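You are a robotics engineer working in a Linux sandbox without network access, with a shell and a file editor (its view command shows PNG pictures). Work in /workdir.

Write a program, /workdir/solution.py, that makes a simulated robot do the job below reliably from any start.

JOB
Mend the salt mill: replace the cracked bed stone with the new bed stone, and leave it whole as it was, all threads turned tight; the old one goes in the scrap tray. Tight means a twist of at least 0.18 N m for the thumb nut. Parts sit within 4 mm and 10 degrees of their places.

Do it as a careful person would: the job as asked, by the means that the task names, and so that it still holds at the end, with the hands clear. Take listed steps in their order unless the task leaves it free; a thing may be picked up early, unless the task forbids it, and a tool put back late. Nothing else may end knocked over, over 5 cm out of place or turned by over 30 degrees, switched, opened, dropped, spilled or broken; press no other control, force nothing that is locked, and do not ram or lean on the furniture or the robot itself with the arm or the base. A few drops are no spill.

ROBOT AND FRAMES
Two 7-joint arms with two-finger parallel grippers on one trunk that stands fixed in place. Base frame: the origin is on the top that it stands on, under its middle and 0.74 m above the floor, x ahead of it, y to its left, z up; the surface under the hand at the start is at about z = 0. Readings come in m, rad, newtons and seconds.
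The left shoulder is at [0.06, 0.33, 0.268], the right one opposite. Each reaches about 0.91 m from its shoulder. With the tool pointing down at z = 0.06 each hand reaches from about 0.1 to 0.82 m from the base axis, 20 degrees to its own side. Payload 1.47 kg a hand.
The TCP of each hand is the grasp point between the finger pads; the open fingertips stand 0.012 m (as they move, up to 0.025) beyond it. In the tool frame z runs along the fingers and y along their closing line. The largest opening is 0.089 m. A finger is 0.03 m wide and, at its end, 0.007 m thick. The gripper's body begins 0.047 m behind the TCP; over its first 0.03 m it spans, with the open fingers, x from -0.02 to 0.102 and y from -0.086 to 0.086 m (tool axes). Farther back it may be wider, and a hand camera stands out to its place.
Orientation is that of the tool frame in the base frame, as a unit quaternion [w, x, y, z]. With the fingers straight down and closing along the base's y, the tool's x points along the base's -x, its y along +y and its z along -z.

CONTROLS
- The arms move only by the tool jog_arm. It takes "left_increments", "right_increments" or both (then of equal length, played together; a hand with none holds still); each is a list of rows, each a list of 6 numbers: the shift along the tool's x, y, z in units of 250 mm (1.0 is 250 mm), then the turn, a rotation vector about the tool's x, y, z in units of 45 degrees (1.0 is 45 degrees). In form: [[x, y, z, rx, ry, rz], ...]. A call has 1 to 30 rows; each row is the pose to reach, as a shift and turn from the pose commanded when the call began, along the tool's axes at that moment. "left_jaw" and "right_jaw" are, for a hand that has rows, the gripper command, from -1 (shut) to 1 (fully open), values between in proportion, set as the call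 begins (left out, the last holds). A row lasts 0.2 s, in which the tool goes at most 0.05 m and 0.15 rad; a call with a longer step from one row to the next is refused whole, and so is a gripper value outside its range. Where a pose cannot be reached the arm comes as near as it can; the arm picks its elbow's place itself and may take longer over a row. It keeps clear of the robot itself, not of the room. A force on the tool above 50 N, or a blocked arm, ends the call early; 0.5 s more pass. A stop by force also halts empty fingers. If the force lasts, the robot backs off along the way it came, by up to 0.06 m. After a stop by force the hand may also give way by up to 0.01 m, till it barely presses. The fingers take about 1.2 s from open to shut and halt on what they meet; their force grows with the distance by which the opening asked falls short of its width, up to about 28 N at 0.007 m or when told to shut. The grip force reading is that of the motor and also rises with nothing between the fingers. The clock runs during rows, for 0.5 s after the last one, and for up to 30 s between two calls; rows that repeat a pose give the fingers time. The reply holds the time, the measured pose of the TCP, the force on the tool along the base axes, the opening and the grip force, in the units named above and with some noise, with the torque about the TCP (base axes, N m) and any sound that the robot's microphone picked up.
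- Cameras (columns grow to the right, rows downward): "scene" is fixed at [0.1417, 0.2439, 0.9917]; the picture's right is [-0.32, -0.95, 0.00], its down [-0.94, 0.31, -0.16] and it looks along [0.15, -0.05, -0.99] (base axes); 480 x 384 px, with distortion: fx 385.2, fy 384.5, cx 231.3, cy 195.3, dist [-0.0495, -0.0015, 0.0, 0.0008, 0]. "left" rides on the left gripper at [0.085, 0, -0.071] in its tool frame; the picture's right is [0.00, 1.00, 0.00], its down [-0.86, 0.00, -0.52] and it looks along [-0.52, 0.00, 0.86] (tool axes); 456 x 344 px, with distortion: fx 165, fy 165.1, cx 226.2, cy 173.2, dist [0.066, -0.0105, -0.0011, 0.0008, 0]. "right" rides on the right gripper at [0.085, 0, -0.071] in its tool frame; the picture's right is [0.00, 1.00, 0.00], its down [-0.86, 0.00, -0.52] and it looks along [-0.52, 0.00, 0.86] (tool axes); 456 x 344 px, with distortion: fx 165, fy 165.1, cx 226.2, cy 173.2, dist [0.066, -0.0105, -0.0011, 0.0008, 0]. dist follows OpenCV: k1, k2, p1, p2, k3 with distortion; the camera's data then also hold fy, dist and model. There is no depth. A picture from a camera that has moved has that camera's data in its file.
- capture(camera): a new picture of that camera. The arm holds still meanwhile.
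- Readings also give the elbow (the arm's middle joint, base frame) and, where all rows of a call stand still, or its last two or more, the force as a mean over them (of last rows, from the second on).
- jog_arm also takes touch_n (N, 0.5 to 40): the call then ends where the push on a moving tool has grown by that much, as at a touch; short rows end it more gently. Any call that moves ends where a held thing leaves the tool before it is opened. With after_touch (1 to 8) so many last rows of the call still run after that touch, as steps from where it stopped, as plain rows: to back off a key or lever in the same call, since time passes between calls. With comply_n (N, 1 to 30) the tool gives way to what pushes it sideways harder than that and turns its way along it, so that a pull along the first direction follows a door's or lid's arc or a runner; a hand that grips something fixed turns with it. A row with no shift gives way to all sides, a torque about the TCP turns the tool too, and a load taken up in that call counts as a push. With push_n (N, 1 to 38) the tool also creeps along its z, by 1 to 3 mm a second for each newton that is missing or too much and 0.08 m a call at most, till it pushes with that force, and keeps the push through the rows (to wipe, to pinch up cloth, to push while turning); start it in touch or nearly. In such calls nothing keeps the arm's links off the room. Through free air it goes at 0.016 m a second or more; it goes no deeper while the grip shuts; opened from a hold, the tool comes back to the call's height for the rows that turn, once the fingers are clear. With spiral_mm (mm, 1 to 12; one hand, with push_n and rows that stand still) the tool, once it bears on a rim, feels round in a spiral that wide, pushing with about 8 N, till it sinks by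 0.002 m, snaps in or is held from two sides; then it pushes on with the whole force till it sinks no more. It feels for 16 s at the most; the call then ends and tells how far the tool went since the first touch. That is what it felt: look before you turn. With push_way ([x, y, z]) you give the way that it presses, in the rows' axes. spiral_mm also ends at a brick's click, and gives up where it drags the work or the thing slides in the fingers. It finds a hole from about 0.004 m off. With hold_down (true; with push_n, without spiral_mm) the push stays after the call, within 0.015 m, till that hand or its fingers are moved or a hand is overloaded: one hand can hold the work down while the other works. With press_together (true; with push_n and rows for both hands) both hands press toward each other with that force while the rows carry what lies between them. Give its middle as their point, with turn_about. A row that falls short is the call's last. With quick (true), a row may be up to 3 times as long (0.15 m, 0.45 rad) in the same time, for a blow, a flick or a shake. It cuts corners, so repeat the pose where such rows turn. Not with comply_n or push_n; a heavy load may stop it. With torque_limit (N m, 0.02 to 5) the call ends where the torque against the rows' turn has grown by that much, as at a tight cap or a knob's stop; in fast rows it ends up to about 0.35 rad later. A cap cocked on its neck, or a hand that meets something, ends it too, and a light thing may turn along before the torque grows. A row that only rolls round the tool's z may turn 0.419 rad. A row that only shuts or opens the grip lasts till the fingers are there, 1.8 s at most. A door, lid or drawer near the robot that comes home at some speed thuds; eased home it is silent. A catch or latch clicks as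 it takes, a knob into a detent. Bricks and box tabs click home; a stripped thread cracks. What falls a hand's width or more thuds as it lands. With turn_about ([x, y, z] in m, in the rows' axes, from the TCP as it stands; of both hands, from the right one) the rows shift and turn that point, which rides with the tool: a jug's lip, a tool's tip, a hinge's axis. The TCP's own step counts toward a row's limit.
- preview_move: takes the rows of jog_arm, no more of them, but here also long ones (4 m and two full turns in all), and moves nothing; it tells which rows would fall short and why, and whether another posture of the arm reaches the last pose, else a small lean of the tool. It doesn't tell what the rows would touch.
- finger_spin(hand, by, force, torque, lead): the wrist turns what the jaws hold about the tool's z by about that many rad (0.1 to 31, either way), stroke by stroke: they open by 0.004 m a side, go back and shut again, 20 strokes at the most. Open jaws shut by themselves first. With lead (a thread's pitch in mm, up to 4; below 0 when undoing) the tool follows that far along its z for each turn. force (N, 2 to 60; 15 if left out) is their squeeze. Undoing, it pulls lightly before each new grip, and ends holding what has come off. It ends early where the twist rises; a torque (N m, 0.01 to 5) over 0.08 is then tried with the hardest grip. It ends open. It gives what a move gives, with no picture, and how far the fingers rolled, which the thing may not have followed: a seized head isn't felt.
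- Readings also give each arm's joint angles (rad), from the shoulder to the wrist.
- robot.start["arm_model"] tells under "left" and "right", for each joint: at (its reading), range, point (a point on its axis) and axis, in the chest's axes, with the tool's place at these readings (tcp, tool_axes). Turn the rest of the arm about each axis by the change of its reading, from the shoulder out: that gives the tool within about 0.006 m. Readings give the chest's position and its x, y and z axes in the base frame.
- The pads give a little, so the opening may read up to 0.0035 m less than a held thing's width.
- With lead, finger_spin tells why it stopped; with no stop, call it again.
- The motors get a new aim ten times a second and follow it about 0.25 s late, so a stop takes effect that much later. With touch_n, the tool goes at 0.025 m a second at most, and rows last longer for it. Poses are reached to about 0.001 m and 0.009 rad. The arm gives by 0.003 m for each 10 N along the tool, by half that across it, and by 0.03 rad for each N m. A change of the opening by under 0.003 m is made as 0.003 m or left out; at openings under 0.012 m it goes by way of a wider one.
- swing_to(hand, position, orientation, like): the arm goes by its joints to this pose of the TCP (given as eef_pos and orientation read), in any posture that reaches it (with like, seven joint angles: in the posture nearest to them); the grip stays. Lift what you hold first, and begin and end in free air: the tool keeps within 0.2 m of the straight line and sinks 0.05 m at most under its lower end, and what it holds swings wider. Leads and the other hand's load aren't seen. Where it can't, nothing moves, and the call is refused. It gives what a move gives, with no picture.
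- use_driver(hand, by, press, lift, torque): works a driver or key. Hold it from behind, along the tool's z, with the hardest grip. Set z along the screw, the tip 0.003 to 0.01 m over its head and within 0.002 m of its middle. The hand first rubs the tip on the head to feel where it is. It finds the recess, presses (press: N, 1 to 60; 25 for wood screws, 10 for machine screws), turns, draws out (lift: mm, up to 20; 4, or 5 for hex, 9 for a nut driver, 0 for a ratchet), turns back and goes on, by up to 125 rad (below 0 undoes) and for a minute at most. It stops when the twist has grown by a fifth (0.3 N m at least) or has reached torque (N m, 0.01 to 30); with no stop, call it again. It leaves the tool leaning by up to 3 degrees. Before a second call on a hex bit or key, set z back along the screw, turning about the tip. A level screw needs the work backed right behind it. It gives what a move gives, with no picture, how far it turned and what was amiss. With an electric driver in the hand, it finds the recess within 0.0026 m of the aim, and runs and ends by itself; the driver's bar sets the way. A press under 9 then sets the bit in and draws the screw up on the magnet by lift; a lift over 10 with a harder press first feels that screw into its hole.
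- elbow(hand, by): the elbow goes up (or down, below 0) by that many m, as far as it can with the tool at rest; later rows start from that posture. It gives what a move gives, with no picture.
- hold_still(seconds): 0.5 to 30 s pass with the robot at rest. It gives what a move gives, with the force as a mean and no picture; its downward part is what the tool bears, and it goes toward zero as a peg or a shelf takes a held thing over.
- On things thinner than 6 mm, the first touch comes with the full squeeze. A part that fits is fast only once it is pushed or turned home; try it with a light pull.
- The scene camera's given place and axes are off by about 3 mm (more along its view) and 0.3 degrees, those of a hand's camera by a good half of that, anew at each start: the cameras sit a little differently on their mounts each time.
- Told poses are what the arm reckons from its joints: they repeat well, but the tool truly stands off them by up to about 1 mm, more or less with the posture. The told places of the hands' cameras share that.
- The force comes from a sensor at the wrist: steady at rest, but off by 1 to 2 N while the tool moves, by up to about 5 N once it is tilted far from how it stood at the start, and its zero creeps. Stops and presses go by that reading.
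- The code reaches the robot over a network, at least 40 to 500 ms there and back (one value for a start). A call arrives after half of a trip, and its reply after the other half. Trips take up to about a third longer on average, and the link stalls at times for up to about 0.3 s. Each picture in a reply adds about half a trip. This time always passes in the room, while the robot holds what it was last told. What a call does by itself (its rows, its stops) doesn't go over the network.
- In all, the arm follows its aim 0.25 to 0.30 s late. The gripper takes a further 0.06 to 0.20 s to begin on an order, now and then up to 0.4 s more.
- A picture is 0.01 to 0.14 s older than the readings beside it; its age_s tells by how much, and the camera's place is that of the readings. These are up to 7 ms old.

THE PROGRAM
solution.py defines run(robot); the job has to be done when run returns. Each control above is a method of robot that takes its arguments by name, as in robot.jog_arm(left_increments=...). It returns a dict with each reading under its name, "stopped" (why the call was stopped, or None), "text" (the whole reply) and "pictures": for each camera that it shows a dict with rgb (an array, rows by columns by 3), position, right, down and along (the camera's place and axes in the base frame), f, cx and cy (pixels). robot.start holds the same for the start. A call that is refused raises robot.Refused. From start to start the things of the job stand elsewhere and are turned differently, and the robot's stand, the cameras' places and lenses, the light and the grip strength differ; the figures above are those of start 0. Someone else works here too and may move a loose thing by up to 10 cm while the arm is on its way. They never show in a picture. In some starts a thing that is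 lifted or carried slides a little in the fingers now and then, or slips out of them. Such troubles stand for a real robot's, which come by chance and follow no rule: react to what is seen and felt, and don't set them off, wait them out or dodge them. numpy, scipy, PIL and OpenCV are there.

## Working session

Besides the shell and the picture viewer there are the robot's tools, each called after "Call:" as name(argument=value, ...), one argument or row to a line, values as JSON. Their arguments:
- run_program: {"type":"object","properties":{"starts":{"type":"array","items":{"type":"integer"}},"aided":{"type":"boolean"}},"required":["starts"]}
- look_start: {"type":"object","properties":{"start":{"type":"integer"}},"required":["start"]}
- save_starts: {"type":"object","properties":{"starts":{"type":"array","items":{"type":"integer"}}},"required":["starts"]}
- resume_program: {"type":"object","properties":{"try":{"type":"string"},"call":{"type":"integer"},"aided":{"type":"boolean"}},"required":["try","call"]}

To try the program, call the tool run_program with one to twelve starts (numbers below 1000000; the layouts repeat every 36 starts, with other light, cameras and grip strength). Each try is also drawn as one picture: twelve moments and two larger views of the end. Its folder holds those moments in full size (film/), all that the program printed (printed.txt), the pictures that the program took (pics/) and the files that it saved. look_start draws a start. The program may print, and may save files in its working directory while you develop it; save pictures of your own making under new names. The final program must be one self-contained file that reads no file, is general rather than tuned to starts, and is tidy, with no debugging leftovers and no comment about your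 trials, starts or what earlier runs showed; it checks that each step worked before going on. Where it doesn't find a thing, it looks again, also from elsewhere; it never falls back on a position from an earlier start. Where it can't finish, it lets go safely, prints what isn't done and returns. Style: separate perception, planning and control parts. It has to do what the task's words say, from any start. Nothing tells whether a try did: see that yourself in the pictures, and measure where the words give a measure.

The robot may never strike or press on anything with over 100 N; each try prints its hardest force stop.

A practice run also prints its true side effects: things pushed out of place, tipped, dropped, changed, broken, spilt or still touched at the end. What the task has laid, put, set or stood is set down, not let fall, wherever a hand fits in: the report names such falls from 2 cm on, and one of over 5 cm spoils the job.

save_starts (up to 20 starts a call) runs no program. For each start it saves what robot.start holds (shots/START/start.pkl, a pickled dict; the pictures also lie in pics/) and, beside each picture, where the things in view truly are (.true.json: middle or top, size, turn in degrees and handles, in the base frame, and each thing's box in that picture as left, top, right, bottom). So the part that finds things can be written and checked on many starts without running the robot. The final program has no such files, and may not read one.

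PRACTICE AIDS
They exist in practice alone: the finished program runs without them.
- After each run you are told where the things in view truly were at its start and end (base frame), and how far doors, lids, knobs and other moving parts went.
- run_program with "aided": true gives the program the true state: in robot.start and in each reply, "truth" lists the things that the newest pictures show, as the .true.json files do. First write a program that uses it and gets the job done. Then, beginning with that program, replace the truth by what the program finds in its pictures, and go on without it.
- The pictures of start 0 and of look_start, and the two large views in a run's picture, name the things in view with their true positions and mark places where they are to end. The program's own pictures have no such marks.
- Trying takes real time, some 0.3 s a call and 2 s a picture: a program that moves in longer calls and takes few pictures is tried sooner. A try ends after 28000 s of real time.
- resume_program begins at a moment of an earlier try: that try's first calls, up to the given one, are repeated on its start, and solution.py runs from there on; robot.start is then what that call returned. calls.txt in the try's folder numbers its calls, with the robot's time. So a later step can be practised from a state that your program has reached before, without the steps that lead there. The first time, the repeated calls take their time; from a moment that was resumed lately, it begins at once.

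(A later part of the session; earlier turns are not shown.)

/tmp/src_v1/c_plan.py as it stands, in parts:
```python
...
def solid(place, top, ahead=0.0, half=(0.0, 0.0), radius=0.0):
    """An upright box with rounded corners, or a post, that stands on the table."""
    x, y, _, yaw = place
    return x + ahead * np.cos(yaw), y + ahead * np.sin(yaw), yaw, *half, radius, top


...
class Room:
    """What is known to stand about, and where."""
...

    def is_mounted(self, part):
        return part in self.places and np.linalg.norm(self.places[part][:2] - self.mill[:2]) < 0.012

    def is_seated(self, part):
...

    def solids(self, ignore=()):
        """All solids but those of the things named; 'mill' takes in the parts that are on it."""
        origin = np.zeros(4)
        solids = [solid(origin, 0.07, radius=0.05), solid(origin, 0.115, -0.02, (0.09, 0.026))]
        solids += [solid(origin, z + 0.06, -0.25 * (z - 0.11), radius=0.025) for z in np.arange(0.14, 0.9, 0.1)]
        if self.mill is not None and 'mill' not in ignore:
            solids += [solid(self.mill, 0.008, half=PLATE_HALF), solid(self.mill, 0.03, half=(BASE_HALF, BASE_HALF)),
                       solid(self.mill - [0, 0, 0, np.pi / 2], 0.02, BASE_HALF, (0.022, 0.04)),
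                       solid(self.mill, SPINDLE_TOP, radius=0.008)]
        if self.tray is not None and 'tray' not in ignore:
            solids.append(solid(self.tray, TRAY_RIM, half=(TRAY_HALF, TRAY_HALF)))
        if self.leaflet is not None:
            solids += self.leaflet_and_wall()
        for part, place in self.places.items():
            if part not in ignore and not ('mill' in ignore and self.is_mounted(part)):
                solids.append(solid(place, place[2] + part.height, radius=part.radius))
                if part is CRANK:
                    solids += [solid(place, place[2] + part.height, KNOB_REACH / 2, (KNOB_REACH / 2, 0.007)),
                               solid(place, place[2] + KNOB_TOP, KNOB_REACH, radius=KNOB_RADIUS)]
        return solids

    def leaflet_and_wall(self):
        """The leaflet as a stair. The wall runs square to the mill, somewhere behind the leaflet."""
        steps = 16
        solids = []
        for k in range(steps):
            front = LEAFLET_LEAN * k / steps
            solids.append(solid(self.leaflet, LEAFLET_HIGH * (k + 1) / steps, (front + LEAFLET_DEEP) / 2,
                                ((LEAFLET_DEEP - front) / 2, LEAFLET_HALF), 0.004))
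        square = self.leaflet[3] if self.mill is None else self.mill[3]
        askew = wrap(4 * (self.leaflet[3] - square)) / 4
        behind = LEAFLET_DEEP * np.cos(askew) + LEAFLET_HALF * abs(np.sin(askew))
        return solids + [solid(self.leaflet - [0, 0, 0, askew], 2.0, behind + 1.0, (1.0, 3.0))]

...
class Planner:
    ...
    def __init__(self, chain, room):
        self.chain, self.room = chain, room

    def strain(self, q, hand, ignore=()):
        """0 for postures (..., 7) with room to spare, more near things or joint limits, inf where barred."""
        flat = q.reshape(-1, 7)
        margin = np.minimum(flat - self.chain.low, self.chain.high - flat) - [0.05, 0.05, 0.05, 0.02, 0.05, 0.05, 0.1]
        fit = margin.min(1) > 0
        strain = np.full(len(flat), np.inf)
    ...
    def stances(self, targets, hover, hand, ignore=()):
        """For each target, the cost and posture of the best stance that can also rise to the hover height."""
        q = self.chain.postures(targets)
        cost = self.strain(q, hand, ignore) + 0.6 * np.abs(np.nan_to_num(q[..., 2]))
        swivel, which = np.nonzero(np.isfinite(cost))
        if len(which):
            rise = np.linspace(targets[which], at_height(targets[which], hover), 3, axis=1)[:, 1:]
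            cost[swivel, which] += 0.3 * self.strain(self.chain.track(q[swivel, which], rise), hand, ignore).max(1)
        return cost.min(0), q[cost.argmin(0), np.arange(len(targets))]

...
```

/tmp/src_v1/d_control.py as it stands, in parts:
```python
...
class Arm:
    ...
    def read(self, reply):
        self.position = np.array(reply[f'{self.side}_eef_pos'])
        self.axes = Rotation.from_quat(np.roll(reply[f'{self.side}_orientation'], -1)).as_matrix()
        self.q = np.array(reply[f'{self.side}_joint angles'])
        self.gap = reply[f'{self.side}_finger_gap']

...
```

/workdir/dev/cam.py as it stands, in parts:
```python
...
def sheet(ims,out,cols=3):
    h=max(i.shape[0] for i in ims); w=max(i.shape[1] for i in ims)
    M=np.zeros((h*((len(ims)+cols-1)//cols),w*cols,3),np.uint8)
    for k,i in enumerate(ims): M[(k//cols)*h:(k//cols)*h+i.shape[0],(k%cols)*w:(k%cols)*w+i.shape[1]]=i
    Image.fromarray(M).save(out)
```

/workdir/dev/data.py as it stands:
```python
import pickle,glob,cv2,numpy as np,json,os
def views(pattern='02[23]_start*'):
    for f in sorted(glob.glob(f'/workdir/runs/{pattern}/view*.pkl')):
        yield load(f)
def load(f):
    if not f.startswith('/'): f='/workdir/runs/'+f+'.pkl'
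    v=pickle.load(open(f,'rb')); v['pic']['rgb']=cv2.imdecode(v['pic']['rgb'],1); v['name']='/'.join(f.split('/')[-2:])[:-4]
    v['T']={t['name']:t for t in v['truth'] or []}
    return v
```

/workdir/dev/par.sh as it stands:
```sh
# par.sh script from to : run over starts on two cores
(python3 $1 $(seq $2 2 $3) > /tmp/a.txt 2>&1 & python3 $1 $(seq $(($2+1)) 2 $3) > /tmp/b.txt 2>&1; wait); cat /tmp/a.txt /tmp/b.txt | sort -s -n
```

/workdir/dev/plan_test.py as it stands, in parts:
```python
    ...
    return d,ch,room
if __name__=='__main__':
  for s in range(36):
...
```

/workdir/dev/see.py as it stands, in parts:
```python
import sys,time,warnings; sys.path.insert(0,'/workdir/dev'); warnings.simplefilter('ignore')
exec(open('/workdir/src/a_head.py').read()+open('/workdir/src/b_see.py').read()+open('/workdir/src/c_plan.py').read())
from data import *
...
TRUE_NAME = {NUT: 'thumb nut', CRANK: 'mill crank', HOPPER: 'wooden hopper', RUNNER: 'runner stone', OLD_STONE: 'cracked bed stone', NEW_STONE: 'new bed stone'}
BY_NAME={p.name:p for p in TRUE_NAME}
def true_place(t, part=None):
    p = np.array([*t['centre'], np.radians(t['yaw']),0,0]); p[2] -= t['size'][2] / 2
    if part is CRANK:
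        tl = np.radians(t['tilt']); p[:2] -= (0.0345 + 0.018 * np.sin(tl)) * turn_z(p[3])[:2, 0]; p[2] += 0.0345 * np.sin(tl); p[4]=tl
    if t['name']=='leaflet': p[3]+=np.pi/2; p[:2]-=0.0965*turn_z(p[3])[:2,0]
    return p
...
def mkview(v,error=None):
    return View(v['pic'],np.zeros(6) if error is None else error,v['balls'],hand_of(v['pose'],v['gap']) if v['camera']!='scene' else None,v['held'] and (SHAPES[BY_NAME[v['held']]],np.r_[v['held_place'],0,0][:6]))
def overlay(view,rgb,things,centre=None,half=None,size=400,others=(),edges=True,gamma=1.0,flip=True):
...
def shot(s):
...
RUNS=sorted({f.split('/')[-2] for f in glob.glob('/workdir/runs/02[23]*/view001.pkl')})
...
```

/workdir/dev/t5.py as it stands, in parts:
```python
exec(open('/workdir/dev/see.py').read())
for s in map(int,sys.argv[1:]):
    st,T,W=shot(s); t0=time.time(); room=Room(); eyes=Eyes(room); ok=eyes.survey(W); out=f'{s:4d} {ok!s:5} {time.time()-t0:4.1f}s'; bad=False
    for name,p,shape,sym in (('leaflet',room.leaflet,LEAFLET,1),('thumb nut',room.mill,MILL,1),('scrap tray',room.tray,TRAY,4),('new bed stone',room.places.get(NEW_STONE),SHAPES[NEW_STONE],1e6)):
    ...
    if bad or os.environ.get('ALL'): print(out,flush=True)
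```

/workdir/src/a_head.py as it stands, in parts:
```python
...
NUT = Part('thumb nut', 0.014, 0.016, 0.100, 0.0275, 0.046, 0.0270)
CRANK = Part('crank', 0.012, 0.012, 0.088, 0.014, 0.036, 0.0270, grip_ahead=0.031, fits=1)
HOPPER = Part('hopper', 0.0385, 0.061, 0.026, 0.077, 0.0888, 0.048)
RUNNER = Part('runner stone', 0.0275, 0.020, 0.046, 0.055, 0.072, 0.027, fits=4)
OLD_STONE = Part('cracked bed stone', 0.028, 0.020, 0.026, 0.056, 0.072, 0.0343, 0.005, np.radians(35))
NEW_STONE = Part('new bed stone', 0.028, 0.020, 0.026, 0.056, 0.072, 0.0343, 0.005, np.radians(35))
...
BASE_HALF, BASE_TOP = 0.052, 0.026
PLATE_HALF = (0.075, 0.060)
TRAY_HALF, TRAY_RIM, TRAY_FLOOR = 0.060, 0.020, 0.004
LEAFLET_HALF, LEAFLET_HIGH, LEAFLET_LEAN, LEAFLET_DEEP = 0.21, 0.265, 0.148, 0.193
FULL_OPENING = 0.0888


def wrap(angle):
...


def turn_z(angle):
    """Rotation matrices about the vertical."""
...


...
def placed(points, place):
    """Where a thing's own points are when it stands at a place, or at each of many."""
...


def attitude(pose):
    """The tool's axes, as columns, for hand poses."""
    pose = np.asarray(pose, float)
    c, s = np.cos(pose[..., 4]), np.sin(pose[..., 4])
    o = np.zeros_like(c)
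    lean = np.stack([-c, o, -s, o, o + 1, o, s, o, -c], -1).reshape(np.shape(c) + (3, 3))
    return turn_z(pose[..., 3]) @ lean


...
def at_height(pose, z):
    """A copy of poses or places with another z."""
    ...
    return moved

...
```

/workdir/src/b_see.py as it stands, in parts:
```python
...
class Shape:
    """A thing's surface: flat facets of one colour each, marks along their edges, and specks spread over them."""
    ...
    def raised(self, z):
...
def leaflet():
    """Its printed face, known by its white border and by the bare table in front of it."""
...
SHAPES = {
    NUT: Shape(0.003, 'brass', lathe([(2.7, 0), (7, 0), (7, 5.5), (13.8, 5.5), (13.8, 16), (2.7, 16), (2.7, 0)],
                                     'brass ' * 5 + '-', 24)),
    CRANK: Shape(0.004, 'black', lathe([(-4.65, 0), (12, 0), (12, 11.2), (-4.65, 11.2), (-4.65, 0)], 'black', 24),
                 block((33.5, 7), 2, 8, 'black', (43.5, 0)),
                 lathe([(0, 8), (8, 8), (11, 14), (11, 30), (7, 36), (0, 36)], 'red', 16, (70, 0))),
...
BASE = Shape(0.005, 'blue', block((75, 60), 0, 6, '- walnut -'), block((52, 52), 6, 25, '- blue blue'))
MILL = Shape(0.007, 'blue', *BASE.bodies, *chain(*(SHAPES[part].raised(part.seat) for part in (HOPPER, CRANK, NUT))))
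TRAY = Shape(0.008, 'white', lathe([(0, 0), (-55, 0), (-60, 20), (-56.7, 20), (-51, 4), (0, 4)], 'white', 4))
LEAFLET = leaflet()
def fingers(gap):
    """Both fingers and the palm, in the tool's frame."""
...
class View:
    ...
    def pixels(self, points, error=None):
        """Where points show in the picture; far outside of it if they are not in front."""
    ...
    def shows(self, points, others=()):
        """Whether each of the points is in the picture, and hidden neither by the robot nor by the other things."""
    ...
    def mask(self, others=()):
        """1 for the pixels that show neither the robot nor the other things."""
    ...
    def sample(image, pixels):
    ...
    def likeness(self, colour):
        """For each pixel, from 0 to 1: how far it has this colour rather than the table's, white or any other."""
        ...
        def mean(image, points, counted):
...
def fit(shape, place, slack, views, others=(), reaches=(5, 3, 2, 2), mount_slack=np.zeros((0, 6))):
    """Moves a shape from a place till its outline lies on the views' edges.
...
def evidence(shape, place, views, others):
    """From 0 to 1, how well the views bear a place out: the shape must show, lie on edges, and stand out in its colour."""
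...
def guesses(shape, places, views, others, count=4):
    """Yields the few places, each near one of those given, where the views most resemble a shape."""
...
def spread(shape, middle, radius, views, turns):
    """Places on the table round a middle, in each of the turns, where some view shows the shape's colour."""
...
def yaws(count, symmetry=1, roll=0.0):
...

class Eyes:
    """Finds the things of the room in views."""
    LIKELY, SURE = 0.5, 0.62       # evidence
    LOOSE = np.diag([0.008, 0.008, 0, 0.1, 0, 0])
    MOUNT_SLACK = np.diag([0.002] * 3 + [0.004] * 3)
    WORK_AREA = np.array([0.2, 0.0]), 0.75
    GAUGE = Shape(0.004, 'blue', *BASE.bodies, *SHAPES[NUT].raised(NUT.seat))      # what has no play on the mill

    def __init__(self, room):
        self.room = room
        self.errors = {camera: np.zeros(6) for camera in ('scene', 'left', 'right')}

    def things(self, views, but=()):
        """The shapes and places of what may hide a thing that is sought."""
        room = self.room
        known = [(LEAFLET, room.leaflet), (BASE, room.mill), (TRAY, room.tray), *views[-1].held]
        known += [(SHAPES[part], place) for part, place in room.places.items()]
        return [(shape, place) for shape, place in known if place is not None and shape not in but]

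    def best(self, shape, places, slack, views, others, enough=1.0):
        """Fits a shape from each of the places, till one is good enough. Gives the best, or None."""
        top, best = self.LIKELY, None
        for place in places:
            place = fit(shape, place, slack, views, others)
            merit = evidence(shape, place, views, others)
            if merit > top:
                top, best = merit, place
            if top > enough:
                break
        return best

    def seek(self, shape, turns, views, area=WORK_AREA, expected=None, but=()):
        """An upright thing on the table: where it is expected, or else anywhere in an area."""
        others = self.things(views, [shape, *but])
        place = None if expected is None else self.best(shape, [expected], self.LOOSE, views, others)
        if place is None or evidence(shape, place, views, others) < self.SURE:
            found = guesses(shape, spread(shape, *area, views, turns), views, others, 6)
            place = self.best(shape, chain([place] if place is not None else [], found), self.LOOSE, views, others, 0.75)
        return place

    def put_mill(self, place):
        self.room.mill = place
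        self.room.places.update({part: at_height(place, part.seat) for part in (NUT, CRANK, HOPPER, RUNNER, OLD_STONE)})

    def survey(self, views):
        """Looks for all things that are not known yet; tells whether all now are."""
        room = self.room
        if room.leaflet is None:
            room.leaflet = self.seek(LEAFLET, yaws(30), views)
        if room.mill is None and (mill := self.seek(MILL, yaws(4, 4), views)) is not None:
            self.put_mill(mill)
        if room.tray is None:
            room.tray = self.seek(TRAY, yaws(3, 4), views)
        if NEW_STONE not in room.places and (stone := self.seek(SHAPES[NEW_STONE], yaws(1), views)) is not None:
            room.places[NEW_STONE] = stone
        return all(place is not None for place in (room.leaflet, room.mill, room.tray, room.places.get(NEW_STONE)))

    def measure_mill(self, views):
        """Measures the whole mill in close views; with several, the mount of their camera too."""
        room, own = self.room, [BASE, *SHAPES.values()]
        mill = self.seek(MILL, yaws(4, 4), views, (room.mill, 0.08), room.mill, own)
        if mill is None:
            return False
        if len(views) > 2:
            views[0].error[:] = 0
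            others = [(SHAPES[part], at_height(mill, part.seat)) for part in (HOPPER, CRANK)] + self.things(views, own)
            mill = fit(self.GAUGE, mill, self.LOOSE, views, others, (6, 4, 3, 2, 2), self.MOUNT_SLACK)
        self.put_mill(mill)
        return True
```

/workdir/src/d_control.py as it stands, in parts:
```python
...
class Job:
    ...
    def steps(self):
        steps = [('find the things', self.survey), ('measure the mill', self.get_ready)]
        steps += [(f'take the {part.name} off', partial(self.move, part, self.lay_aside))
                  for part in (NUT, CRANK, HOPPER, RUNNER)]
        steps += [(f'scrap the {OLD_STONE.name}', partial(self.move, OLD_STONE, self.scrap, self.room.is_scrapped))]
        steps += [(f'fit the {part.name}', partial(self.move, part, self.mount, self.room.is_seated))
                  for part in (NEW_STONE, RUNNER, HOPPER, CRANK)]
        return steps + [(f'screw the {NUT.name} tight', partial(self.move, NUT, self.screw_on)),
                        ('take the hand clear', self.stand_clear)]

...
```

Call:
save_starts(
  starts=[36,37,38,39,40,41,42,43,44,45,46,47,48,49,50,51,52,53,54,55],
)

```text
shots/36: start.pkl, pics/000_scene.true.json, pics/000_right.true.json, pics/000_left.true.json
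shots/37: start.pkl, pics/000_scene.true.json, pics/000_right.true.json, pics/000_left.true.json
shots/38: start.pkl, pics/000_scene.true.json, pics/000_right.true.json, pics/000_left.true.json
shots/39: start.pkl, pics/000_scene.true.json, pics/000_right.true.json, pics/000_left.true.json
shots/40: start.pkl, pics/000_scene.true.json, pics/000_right.true.json, pics/000_left.true.json
shots/41: start.pkl, pics/000_scene.true.json, pics/000_right.true.json, pics/000_left.true.json
shots/42: start.pkl, pics/000_scene.true.json, pics/000_right.true.json, pics/000_left.true.json
shots/43: start.pkl, pics/000_scene.true.json, pics/000_right.true.json, pics/000_left.true.json
shots/44: start.pkl, pics/000_scene.true.json, pics/000_right.true.json, pics/000_left.true.json
shots/45: start.pkl, pics/000_scene.true.json, pics/000_right.true.json, pics/000_left.true.json
shots/46: start.pkl, pics/000_scene.true.json, pics/000_right.true.json, pics/000_left.true.json
shots/47: start.pkl, pics/000_scene.true.json, pics/000_right.true.json, pics/000_left.true.json
shots/48: start.pkl, pics/000_scene.true.json, pics/000_right.true.json, pics/000_left.true.json
shots/49: start.pkl, pics/000_scene.true.json, pics/000_right.true.json, pics/000_left.true.json
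shots/50: start.pkl, pics/000_scene.true.json, pics/000_right.true.json, pics/000_left.true.json
shots/51: start.pkl, pics/000_scene.true.json, pics/000_right.true.json, pics/000_left.true.json
shots/52: start.pkl, pics/000_scene.true.json, pics/000_right.true.json, pics/000_left.true.json
shots/53: start.pkl, pics/000_scene.true.json, pics/000_right.true.json, pics/000_left.true.json
shots/54: start.pkl, pics/000_scene.true.json, pics/000_right.true.json, pics/000_left.true.json
shots/55: start.pkl, pics/000_scene.true.json, pics/000_right.true.json, pics/000_left.true.json
```

Call:
save_starts(
  starts=[56,57,58,59,60,61,62,63,64,65,66,67,68,69,70,71,72,73,74,75],
)

```text
shots/56: start.pkl, pics/000_scene.true.json, pics/000_right.true.json, pics/000_left.true.json
shots/57: start.pkl, pics/000_scene.true.json, pics/000_right.true.json, pics/000_left.true.json
shots/58: start.pkl, pics/000_scene.true.json, pics/000_right.true.json, pics/000_left.true.json
shots/59: start.pkl, pics/000_scene.true.json, pics/000_right.true.json, pics/000_left.true.json
shots/60: start.pkl, pics/000_scene.true.json, pics/000_right.true.json, pics/000_left.true.json
shots/61: start.pkl, pics/000_scene.true.json, pics/000_right.true.json, pics/000_left.true.json
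shots/62: start.pkl, pics/000_scene.true.json, pics/000_right.true.json, pics/000_left.true.json
shots/63: start.pkl, pics/000_scene.true.json, pics/000_right.true.json, pics/000_left.true.json
shots/64: start.pkl, pics/000_scene.true.json, pics/000_right.true.json, pics/000_left.true.json
shots/65: start.pkl, pics/000_scene.true.json, pics/000_right.true.json, pics/000_left.true.json
shots/66: start.pkl, pics/000_scene.true.json, pics/000_right.true.json, pics/000_left.true.json
shots/67: start.pkl, pics/000_scene.true.json, pics/000_right.true.json, pics/000_left.true.json
shots/68: start.pkl, pics/000_scene.true.json, pics/000_right.true.json, pics/000_left.true.json
shots/69: start.pkl, pics/000_scene.true.json, pics/000_right.true.json, pics/000_left.true.json
shots/70: start.pkl, pics/000_scene.true.json, pics/000_right.true.json, pics/000_left.true.json
shots/71: start.pkl, pics/000_scene.true.json, pics/000_right.true.json, pics/000_left.true.json
shots/72: start.pkl, pics/000_scene.true.json, pics/000_right.true.json, pics/000_left.true.json
shots/73: start.pkl, pics/000_scene.true.json, pics/000_right.true.json, pics/000_left.true.json
shots/74: start.pkl, pics/000_scene.true.json, pics/000_right.true.json, pics/000_left.true.json
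shots/75: start.pkl, pics/000_scene.true.json, pics/000_right.true.json, pics/000_left.true.json
```

```bash
cd /workdir; ls shots | wc -l; export OMP_NUM_THREADS=1 OPENBLAS_NUM_THREADS=1; time sh dev/par.sh dev/t5.py 36 75; cat > dev/t3.py <<'E'
exec(open('/workdir/dev/see.py').read())
ims=[]
for s in map(int,sys.argv[1:]):
    st,T,W=shot(s)
    for w,p in zip(W,st['pictures'].values()):
        m=w.mask(); im=(p['rgb']*(0.5+0.5*m[...,None])).astype(np.uint8)
        th=[(sh,at_height(true_place(T[n]),0)) for n,sh in (('thumb nut',MILL),('scrap tray',TRAY),('new bed stone',SHAPES[NEW_STONE])) if n in T]
        im=overlay(w,im,th,size=500,flip=False)[55:-55]
        ims.append(im)
sheet(ims,'dev/v.png',3)
E
python3 dev/t3.py 5 8 11 29
```

```text
76
  36 False  6.6s | 0.78 3 1 | 0.77 0 -0 | 0.74 2 -0 | new b none (listed)
  37 False  8.1s | leafl none | 0.82 7 -1 | 0.74 4 0 | 0.88 7 -0
  40 True   7.0s | 0.79 2 0 | 0.74 3 0 | 0.65 5 9 WRONG | 0.78 3 0
  42 True   6.3s | 0.82 ? [0.51 0.22 6.17] | 0.72 1 0 | 0.77 ? [ 0.42 -0.15  5.85] | 0.72 2 0
  48 True   7.0s | 0.74 2 0 | 0.64 7 -0 | 0.77 ? [ 0.15 -0.04  1.73] | 0.82 5 0
  52 False  6.7s | 0.85 2 -0 | 0.55 5 3 | scrap none (listed) | 0.83 5 -0
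  58 True   5.4s | 0.89 2 -0 | 0.77 1 0 | 0.76 ? [ 0.34 -0.2   0.34] | 0.79 1 0
  65 False  9.1s | 0.73 9 0 | 0.73 2 -0 | scrap none (listed) | 0.74 3 0
  67 False  7.9s | leafl none | 0.74 4 -0 | 0.75 4 -0 | 0.85 3 -0
  73 False  8.5s | leafl none | 0.63 5 -2 | 0.68 1 -0 | 0.74 1 -0
  75 True   6.1s | 0.87 1 -0 | 0.53 5 -4 | 0.77 1 1 | 0.87 5 -0
real	2m18.474s
user	4m29.155s
sys	0m3.040s
```

View /workdir/dev/v.png

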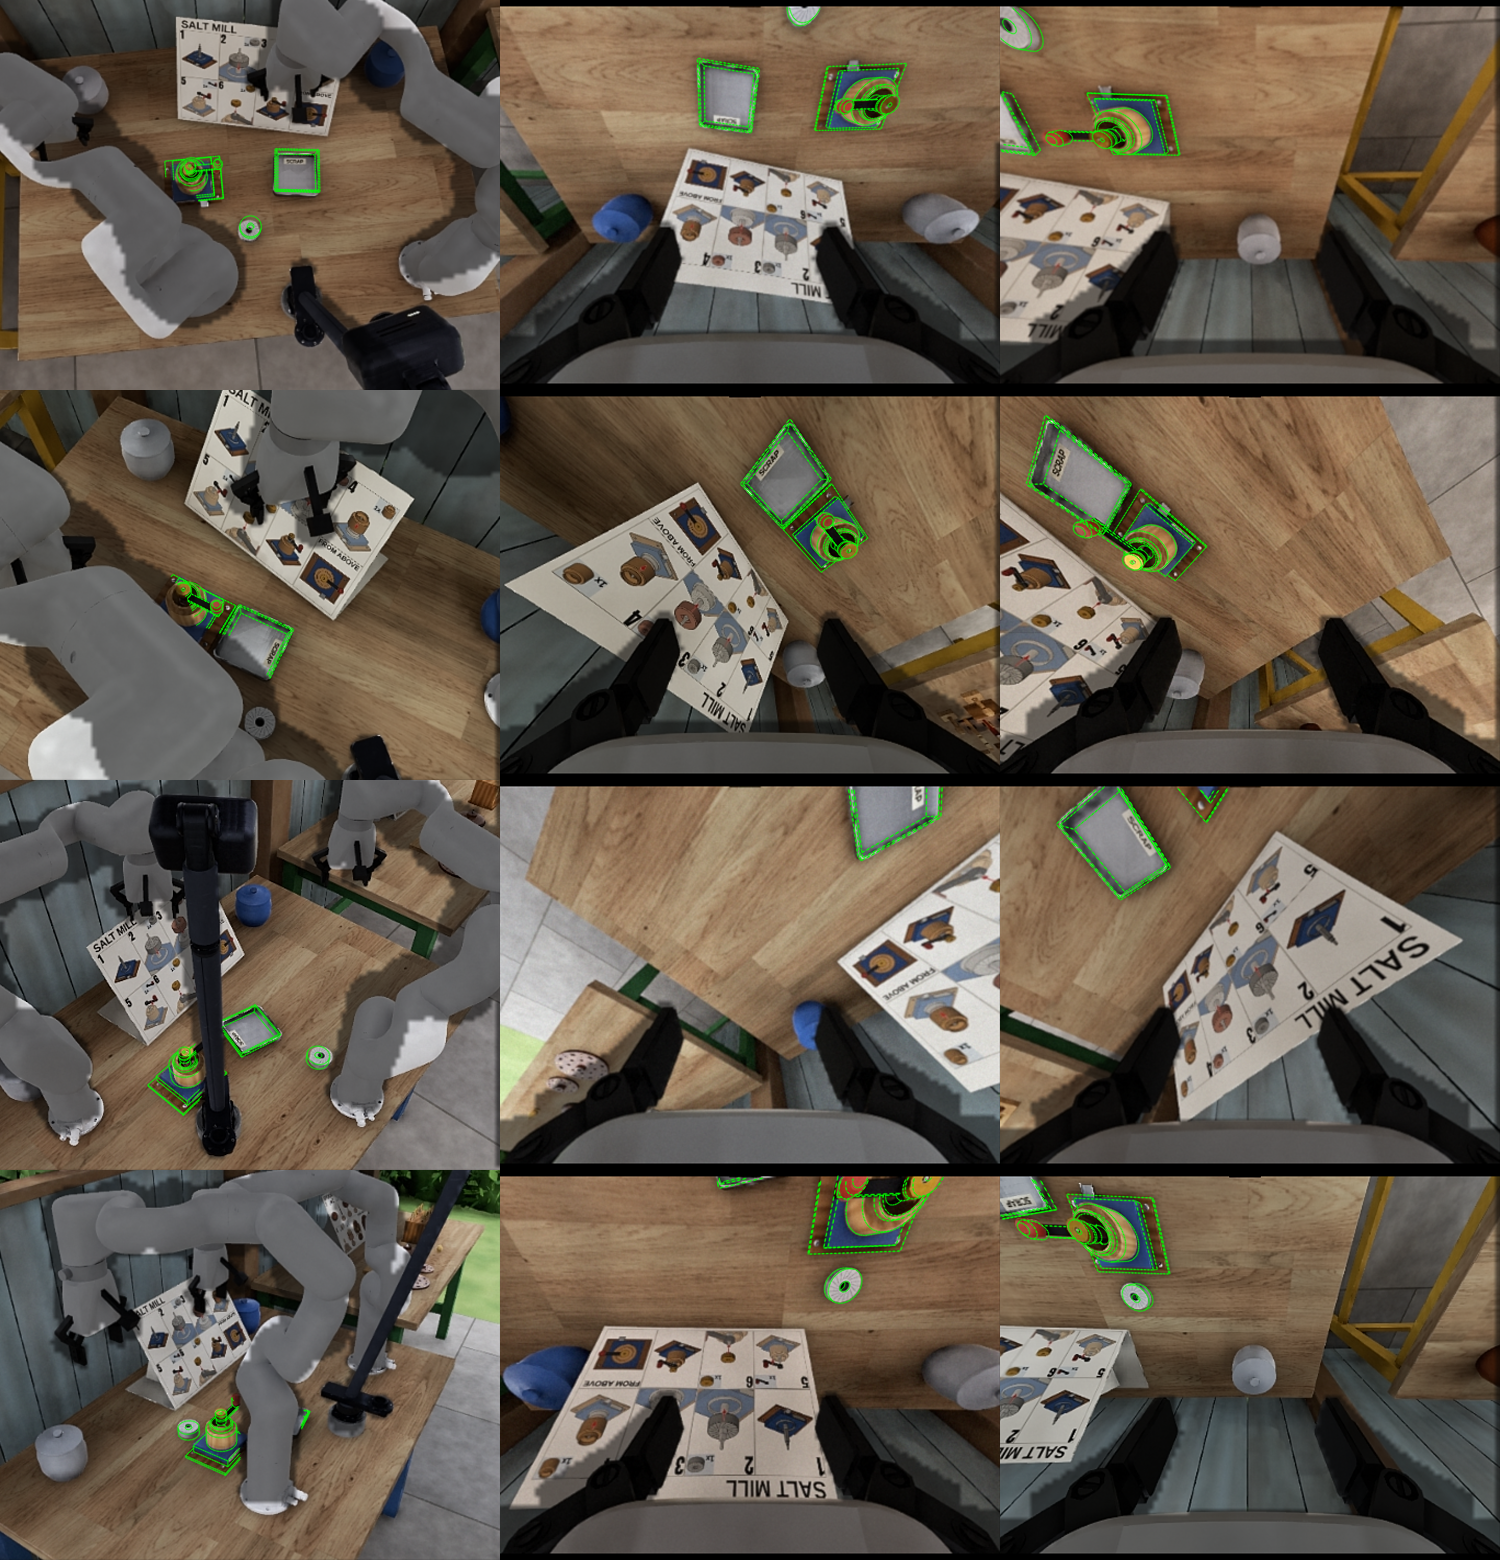

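```bash
cd /workdir; python3 - <<'E'
s=open('src/b_see.py').read()
i=s.index('class Eyes:')
s=s[:i]+'''class Eyes:
    """Finds the things of the room in views."""
    LIKELY, SURE = 0.5, 0.62       # evidence
    ON_GROUND = np.diag([0.008, 0.008, 0, 0.1, 0, 0])
    ON_SPINDLE = np.diag([0.0005, 0.0005, 0.004, 0.1, 0, 0])
    ANYHOW = np.diag([0.005, 0.005, 0.005, 0.15, 0.15, 0.15])
    MOUNT_SLACK = np.diag([0.002] * 3 + [0.004] * 3)
    WORK_AREA = np.array([0.2, 0.0]), 0.75
    GAUGE = Shape(0.004, 'blue', *BASE.bodies, *SHAPES[NUT].raised(NUT.seat))      # what has no play on the mill
    TURNS = {LEAFLET: yaws(30), MILL: yaws(4, 4), TRAY: yaws(3, 4), SHAPES[CRANK]: yaws(18)}

    def __init__(self, room):
        self.room = room
        self.errors = {camera: np.zeros(6) for camera in ('scene', 'left', 'right')}

    def things(self, views, *but):
        """The shapes and places of what may hide a thing that is sought."""
        room = self.room
        known = [(LEAFLET, room.leaflet), (BASE, room.mill), (TRAY, room.tray), *views[-1].held]
        known += [(SHAPES[part], place) for part, place in room.places.items()]
        but += (BASE, *(SHAPES[part] for part in room.places if room.is_mounted(part))) if MILL in but else ()
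        return [(shape, place) for shape, place in known if place is not None and shape not in but]

    def best(self, shape, places, slack, views, least=LIKELY):
        """Fits a shape from each of the places. Gives the fit that the views bear out best, or None."""
        others = self.things(views, shape)
        fits = [fit(shape, place, slack, views, others) for place in places]
        merits = [evidence(shape, place, views, others) for place in fits]
        return fits[np.argmax(merits)] if max(merits, default=0) > least else None

    def guess(self, shape, turns, views, area):
        places = spread(shape, *area, views, turns)
        if shape in SHAPES.values():
            places[:, 2] += self.room.ground(placed(shape.middle[None], places)[:, 0])
        return guesses(shape, places, views, [thing for thing in self.things(views, shape) if thing[0] not in (BASE, TRAY)], 6)

    def seek(self, shape, views, area=WORK_AREA, least=SURE):
        """An upright thing anywhere in an area."""
        return self.best(shape, self.guess(shape, self.TURNS.get(shape, yaws(1)), views, area), self.ON_GROUND, views, least)

    def follow(self, shape, views, expected):
        """An upright thing where it is expected, or else as far from there as someone may have moved it."""
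        place = self.best(shape, [expected], self.ON_GROUND, views, self.SURE)
        return self.seek(shape, views, (expected, 0.16), self.LIKELY) if place is None else place

    # ---- the room ---------------------------------------------------------------------------

    def put_mill(self, place):
        self.room.mill = place
        self.room.places.update({part: at_height(place, part.seat) for part in (NUT, CRANK, HOPPER, RUNNER, OLD_STONE)})

    def survey(self, views):
        """Looks for all things that are not known yet; tells whether all now are."""
        room = self.room
        if room.leaflet is None:
            room.leaflet = self.seek(LEAFLET, views)
        if room.mill is None and (mill := self.seek(MILL, views)) is not None:
            self.put_mill(mill)
        if room.tray is None:
            room.tray = self.seek(TRAY, views)
        if NEW_STONE not in room.places and (stone := self.seek(SHAPES[NEW_STONE], views)) is not None:
            room.places[NEW_STONE] = stone
        return all(place is not None for place in (room.leaflet, room.mill, room.tray, room.places.get(NEW_STONE)))

    def calibrate(self, views):
        """Measures the whole mill, and the mount of a hand's camera, in its close views from all sides."""
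        room = self.room
        others = [(SHAPES[part], room.places[part]) for part in (HOPPER, CRANK)] + self.things(views, MILL)
        views[0].error[:] = 0
        mill = fit(self.GAUGE, room.mill, self.ON_GROUND, views, others, (6, 4, 3, 2, 2), self.MOUNT_SLACK)
        if evidence(MILL, mill, views, self.things(views, MILL)) < self.SURE:
            return False
        self.put_mill(mill)
        return True

    def bareness(self, views, middle, radius):
        """A grid of points on the table, and how far each looks like bare table: NaN where no view shows it."""
        points = np.moveaxis(np.mgrid[-radius:radius:0.006, -radius:radius:0.006, 0:1], 0, -1)[:, :, 0] + [*middle[:2], 0]
        shown = [view.shows(points.reshape(-1, 3), self.things([view], *self.room.loose_shapes())).reshape(points.shape[:2])
                 for view in views]
        table = [view.sample(cv2.blur(view.likeness('table'), (3, 3)), view.pixels(points)) for view in views]
        return points, np.sum(np.multiply(shown, table), 0) / np.where(np.any(shown, 0), np.sum(shown, 0), np.nan)

    def bare_table(self, views):
        """Points (x, y, and the radius of bare table round them) about the mill."""
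        points, bareness = self.bareness(views, self.room.mill, 0.6)
        bare = cv2.medianBlur(np.uint8(bareness > 0.25), 5)
        points[..., 2] = 0.006 * cv2.distanceTransform(np.pad(bare, 1), cv2.DIST_L2, 5)[1:-1, 1:-1]
        return points[::2, ::2].reshape(-1, 3)

    def is_bare(self, view, middle, radius):
        points, bareness = self.bareness([view], middle, radius + 0.012)
        covered = cv2.medianBlur(np.uint8(bareness < 0.12), 5)
        return not np.any(covered[np.linalg.norm(points[..., :2] - middle[:2], axis=2) < radius])

    # ---- parts ------------------------------------------------------------------------------

    def find(self, part, view, expected):
        """An upright part, on the spindle or on the ground."""
        if self.room.is_on_axis(expected):
            return self.best(SHAPES[part], [np.r_[self.room.mill[:2], expected[2:4], 0, 0]], self.ON_SPINDLE, [view])
        return self.follow(SHAPES[part], [view], np.r_[expected[:2], self.room.ground(expected[:3]), expected[3], 0, 0])

    def find_held(self, part, view, expected, yaw):
        """A part in the fingers. They centre it between them; otherwise it may have slid and tipped."""
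        shape, (ahead, across, _) = SHAPES[part], turn_z(yaw).T
        pitch = np.cos(yaw - expected[3]), -np.sin(yaw - expected[3])
        slack = block_diag([0.003 * ahead, 0.0006 * across, [0, 0, 0.003]], [[0.02 * bool(part.fits)]], [0.1 * np.array(pitch)])
        others = self.things([view], shape)
        place = fit(shape, expected, slack, [view], others, (10, 7, 4, 3))
        if lean_of(place) < LEVEL:
            place = fit(shape, np.r_[place[:4], expected[4:]], slack[:-1] / 2, [view], others, (3, 2, 2))
        return place if evidence(shape, place, [view], others) > 0.4 else None


'''
s=s.replace("self.things([view], *self.room.loose_shapes())","self.things([view])")
open('src/b_see.py','w').write(s)

s=open('src/a_head.py').read()
s=s.replace("FULL_OPENING = 0.0888\n","FULL_OPENING = 0.0888\nLEVEL = 0.05               # a part that leans by less counts as upright\n")
s=s.replace('''def attitude(pose):''','''def lean_of(place):
    """The angle between a thing's own up and the vertical."""
    return np.arccos(np.cos(place[4]) * np.cos(place[5]))


def attitude(pose):''')
open('src/a_head.py','w').write(s)

s=open('src/c_plan.py').read()
s=s.replace("x, y, _, yaw = place\n","x, y, _, yaw = place[:4]\n")
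s=s.replace('''    def is_mounted(self, part):
        return part in self.places and np.linalg.norm(self.places[part][:2] - self.mill[:2]) < 0.012
''','''    def is_on_axis(self, place):
        return self.mill is not None and np.linalg.norm(place[:2] - self.mill[:2]) < 0.012

    def is_mounted(self, part):
        return part in self.places and self.is_on_axis(self.places[part])
''')
s=s.replace('''    def solids(self, ignore=()):''','''    def ground(self, points):
        """The height of what a thing would lie on, at each of the points."""
        heights = np.zeros(points.shape[:-1])
        for place, half, top in ((self.tray, TRAY_HALF, TRAY_FLOOR), (self.mill, PLATE_HALF, PLATE_TOP), (self.mill, BASE_HALF, BASE_TOP)):
            if place is not None:
                heights = np.where(np.all(np.abs((points - place[:3]) @ turn_z(place[3]))[..., :2] < half, -1), top, heights)
        return heights

    def fixed_balls(self):
        """Balls that cover the robot's trunk and the feet of its arms."""
        feet = [(*foot, z, 0.06) for foot in self.feet for z in np.arange(0.02, 0.3, 0.06)]
        mast = [(-0.25 * (z - 0.11), 0, z, 0.018) for z in np.arange(0.14, 0.9, 0.03)]
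        return np.array([(0, 0, 0.03, 0.04), *((x, 0, 0.1, 0.028) for x in (0.05, 0.0, -0.04, -0.08)), *mast, *feet])

    def solids(self, ignore=()):''')
s=s.replace("solid(self.mill - [0, 0, 0, np.pi / 2], 0.02","solid(self.mill[:4] - [0, 0, 0, np.pi / 2], 0.02").replace("solid(self.leaflet - [0, 0, 0, askew]","solid(self.leaflet[:4] - [0, 0, 0, askew]")
s=s.replace('''        self.chain, self.room = chain, room

    def strain(''','''        self.chain, self.room = chain, room
        self.barred = np.zeros((0, 5))     # poses that the arm has turned out not to reach

    def bar(self, pose):
        self.barred = np.vstack([self.barred, pose])

    def strain(''')
s=s.replace('''        swivel, which = np.nonzero(np.isfinite(cost))
''','''        apart = targets[:, None] - self.barred
        cost[:, np.any(np.hypot(np.linalg.norm(apart[..., :3], axis=2) / 0.04, wrap(apart[..., 3]) / 0.35) < 1, 1)] = np.inf
        swivel, which = np.nonzero(np.isfinite(cost))
''')
open('src/c_plan.py','w').write(s)
s=open('src/a_head.py').read().replace("PLATE_HALF = (0.075, 0.060)","PLATE_HALF, PLATE_TOP = (0.075, 0.060), 0.006"); open('src/a_head.py','w').write(s)
E
cat > dev/t7.py <<'E'
exec(open('/workdir/dev/see.py').read())
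import collections
six=lambda p: None if p is None else np.r_[p,0,0][:6]
def room_of(v,mill):
    r=Room(); r.mill=mill; r.tray=six(v['tray']); r.leaflet=six(v['leaflet']); r.places={BY_NAME[n]:six(p) for n,p in v['places'].items()}
    for p in r.places:
        if r.is_mounted(p): r.places[p][:2]=mill[:2]
    return r
if __name__=='__main__':
  rng=np.random.default_rng(0); errs=collections.defaultdict(list); ims=[]
  for run in RUNS:
    V=list(views(run)); err,r,m,W,C=calibrate(V); eyes=Eyes(room_of(C[0],r))
    t0=time.time(); b=eyes.bare_table(W); n=int(len(b)**.5); im=(b[:,2].reshape(n,n)[::-1,::-1]*2000).clip(0,255).astype(np.uint8); ims.append(cv2.resize(np.dstack([im]*3),(300,300),interpolation=cv2.INTER_NEAREST))
    for v in V:
        part=next((p for p in TRUE_NAME if p.name in v['step']),None)
        if part is None or TRUE_NAME[part] not in v['T']: continue
        w=mkview(v,err); eyes=Eyes(room_of(v,r)); t=v['T'][TRUE_NAME[part]]; tp=true_place(t,part); t0=time.time()
        if 'lay_aside' in v['caller'] and not eyes.is_bare(w,v['pose'],part.footprint+0.012): print(v['name'],'NOT BARE')
        if v['held']: kind='held'; f=eyes.find_held(part,w,six(v['held_place']),v['pose'][3])
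        elif t['tilt']>3: continue
        elif tp[2]>0.01: kind='on'; f=eyes.find(part,w,tp+[0,0,rng.normal(0,0.001),0,0,0])
        else: kind='moved'; a=rng.uniform(0,6.3); f=eyes.find(part,w,tp+[*rng.uniform(0,0.1)*turn_z(a)[:2,0],0,rng.normal(0,0.5),0,0])
        if f is None or np.linalg.norm((f-tp)[:3])>0.003 or lean_of(f)>0.05 or t['tilt']>2: print(v['name'],kind,part.name,'tilt',t['tilt'],None if f is None else ((f-tp)[:3]*1000,np.degrees(f[4:])))
        else: errs[part.name[:8],kind].append(np.r_[(f-tp)[:3]@turn_z(v['pose'][3])*1000,np.degrees(wrap((part.fits or 1e6)*(f-tp)[3])/(part.fits or 1e6)),time.time()-t0])
  for k,x in sorted(errs.items()): x=np.array(x); print(*k,len(x),x.mean(0).round(1),x.std(0).round(1))
  sheet(ims,'dev/v.png',5)
E
export OMP_NUM_THREADS=1 OPENBLAS_NUM_THREADS=1; time python3 dev/t7.py
```

```text
022_start23/view007 held crank tilt 4 (array([ 0.54 ,  1.841, -2.384]), array([0., 0.]))
022_start23/view024 moved crank tilt 0 (array([-1.213, -7.991, -0.   ]), array([0., 0.]))
022_start23/view025 moved crank tilt 0 (array([ 1.633,  4.262, -0.   ]), array([0., 0.]))
022_start26/view007 held crank tilt 4 (array([-1.629, -0.459, -1.087]), array([ 3.013, -0.009]))
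023_start12/view012 held crank tilt 3 (array([-0.463, -3.199, -3.234]), array([0., 0.]))
023_start12/view031 moved crank tilt 0 (array([-1.148,  8.522,  0.   ]), array([0., 0.]))
023_start12/view032 moved crank tilt 0 None
023_start16/view007 held crank tilt 3 (array([ 1.456, -1.641, -1.289]), array([0., 0.]))
023_start16/view010 held cracked bed stone tilt 0 (array([ 1.525,  2.321, -1.597]), array([0.002, 3.153]))
023_start16/view024 moved crank tilt 0 None
023_start16/view025 moved crank tilt 0 None
023_start26/view007 held crank tilt 4 (array([ 1.834,  0.136, -1.349]), array([ 3.044, -0.009]))
023_start26/view026 moved crank tilt 0 (array([-8.783,  3.761, -0.   ]), array([0., 0.]))
023_start26/view027 moved crank tilt 0 None
023_start30/view007 held crank tilt 3 (array([-0.413, -3.616, -4.304]), array([0., 0.]))
023_start30/view010 held cracked bed stone tilt 0 (array([ 1.149,  1.615, -2.466]), array([3.12 , 1.796]))
023_start30/view015 on new bed stone tilt 0 (array([0.436, 0.065, 3.642]), array([0., 0.]))
023_start30/view024 moved crank tilt 0 (array([-0.044,  8.345,  0.   ]), array([0., 0.]))
023_start30/view025 moved crank tilt 0 None
023_start31/view013 held crank tilt 7 (array([-1.365,  1.828, -0.123]), array([0., 0.]))
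023_start31/view014 held crank tilt 6 (array([-1.306,  1.776, -0.851]), array([5.081, 0.   ]))
023_start31/view016 moved crank tilt 0 (array([-0.583, -7.326,  0.   ]), array([0., 0.]))
023_start31/view017 moved crank tilt 0 None
023_start31/view020 held runner stone tilt 0 (array([-0.578, -1.539,  2.29 ]), array([ 4.371, -1.188]))
023_start35/view007 held crank tilt 5 (array([-1.229, -2.442, -3.016]), array([3.428, 0.005]))
023_start35/view021 moved hopper tilt 0 None
023_start4/view007 held crank tilt 2 (array([ 2.173, -0.561, -2.253]), array([0., 0.]))
023_start4/view010 held cracked bed stone tilt 0 (array([ 2.353, -0.508, -3.109]), array([-3.306,  1.913]))
023_start4/view024 moved crank tilt 0 None
023_start4/view025 moved crank tilt 0 None
023_start9/view007 held crank tilt 2 (array([ 2.738, -0.742, -2.849]), array([0., 0.]))
023_start9/view025 moved crank tilt 0 None
cracked  held 6 [ 0.8 -0.6 -1.7 -0.   0. ] [0.7 0.6 0.5 0.  0. ]
cracked  moved 9 [ 0.2 -0.4  0.   0.   0.2] [0.8 0.6 0.  0.  0.1]
crank held 7 [ 1.1  0.  -0.6 -0.1  0. ] [0.3 0.7 0.5 0.3 0. ]
crank moved 2 [ 0.4  0.6  0.  -0.1  0.2] [0.1 0.2 0.  0.2 0. ]
hopper held 17 [0.2 0.2 0.  0.  0. ] [0.7 0.8 0.4 0.  0. ]
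hopper moved 17 [-0.   0.3 -0.5 -0.   0.1] [0.6 0.5 0.  0.  0. ]
hopper on 7 [-0.  -0.4 -0.2 -0.   0. ] [0.4 0.7 0.3 0.  0. ]
new bed  held 8 [ 0.5 -0.1 -0.4  0.   0. ] [1.1 0.6 0.6 0.  0. ]
new bed  moved 26 [ 0.1  0.3  0.  -0.   0.2] [0.7 0.8 0.  0.  0. ]
new bed  on 7 [ 0.3 -0.3  1.  -0.   0. ] [0.6 0.7 1.5 0.  0. ]
runner s held 16 [-0.9  0.1  0.9 -0.1  0. ] [0.8 0.8 0.3 0.2 0. ]
runner s moved 18 [-0.6  0.4  0.  -0.1  0.2] [ 0.7  0.6  0.  17.9  0.1]
runner s on 8 [ 0.1 -0.3 -0.1  0.1  0. ] [1.1 0.7 0.8 0.4 0. ]
thumb nu held 16 [ 0.5  0.3 -0.   0.   0. ] [0.8 0.6 0.5 0.  0. ]
thumb nu moved 18 [ 0.   0.3  0.  -0.   0.1] [0.5 0.7 0.  0.  0. ]
thumb nu on 6 [-0.2 -0.2  0.7  0.   0. ] [0.4 0.8 0.3 0.  0. ]
real	0m29.681s
user	0m29.392s
sys	0m0.292s
```

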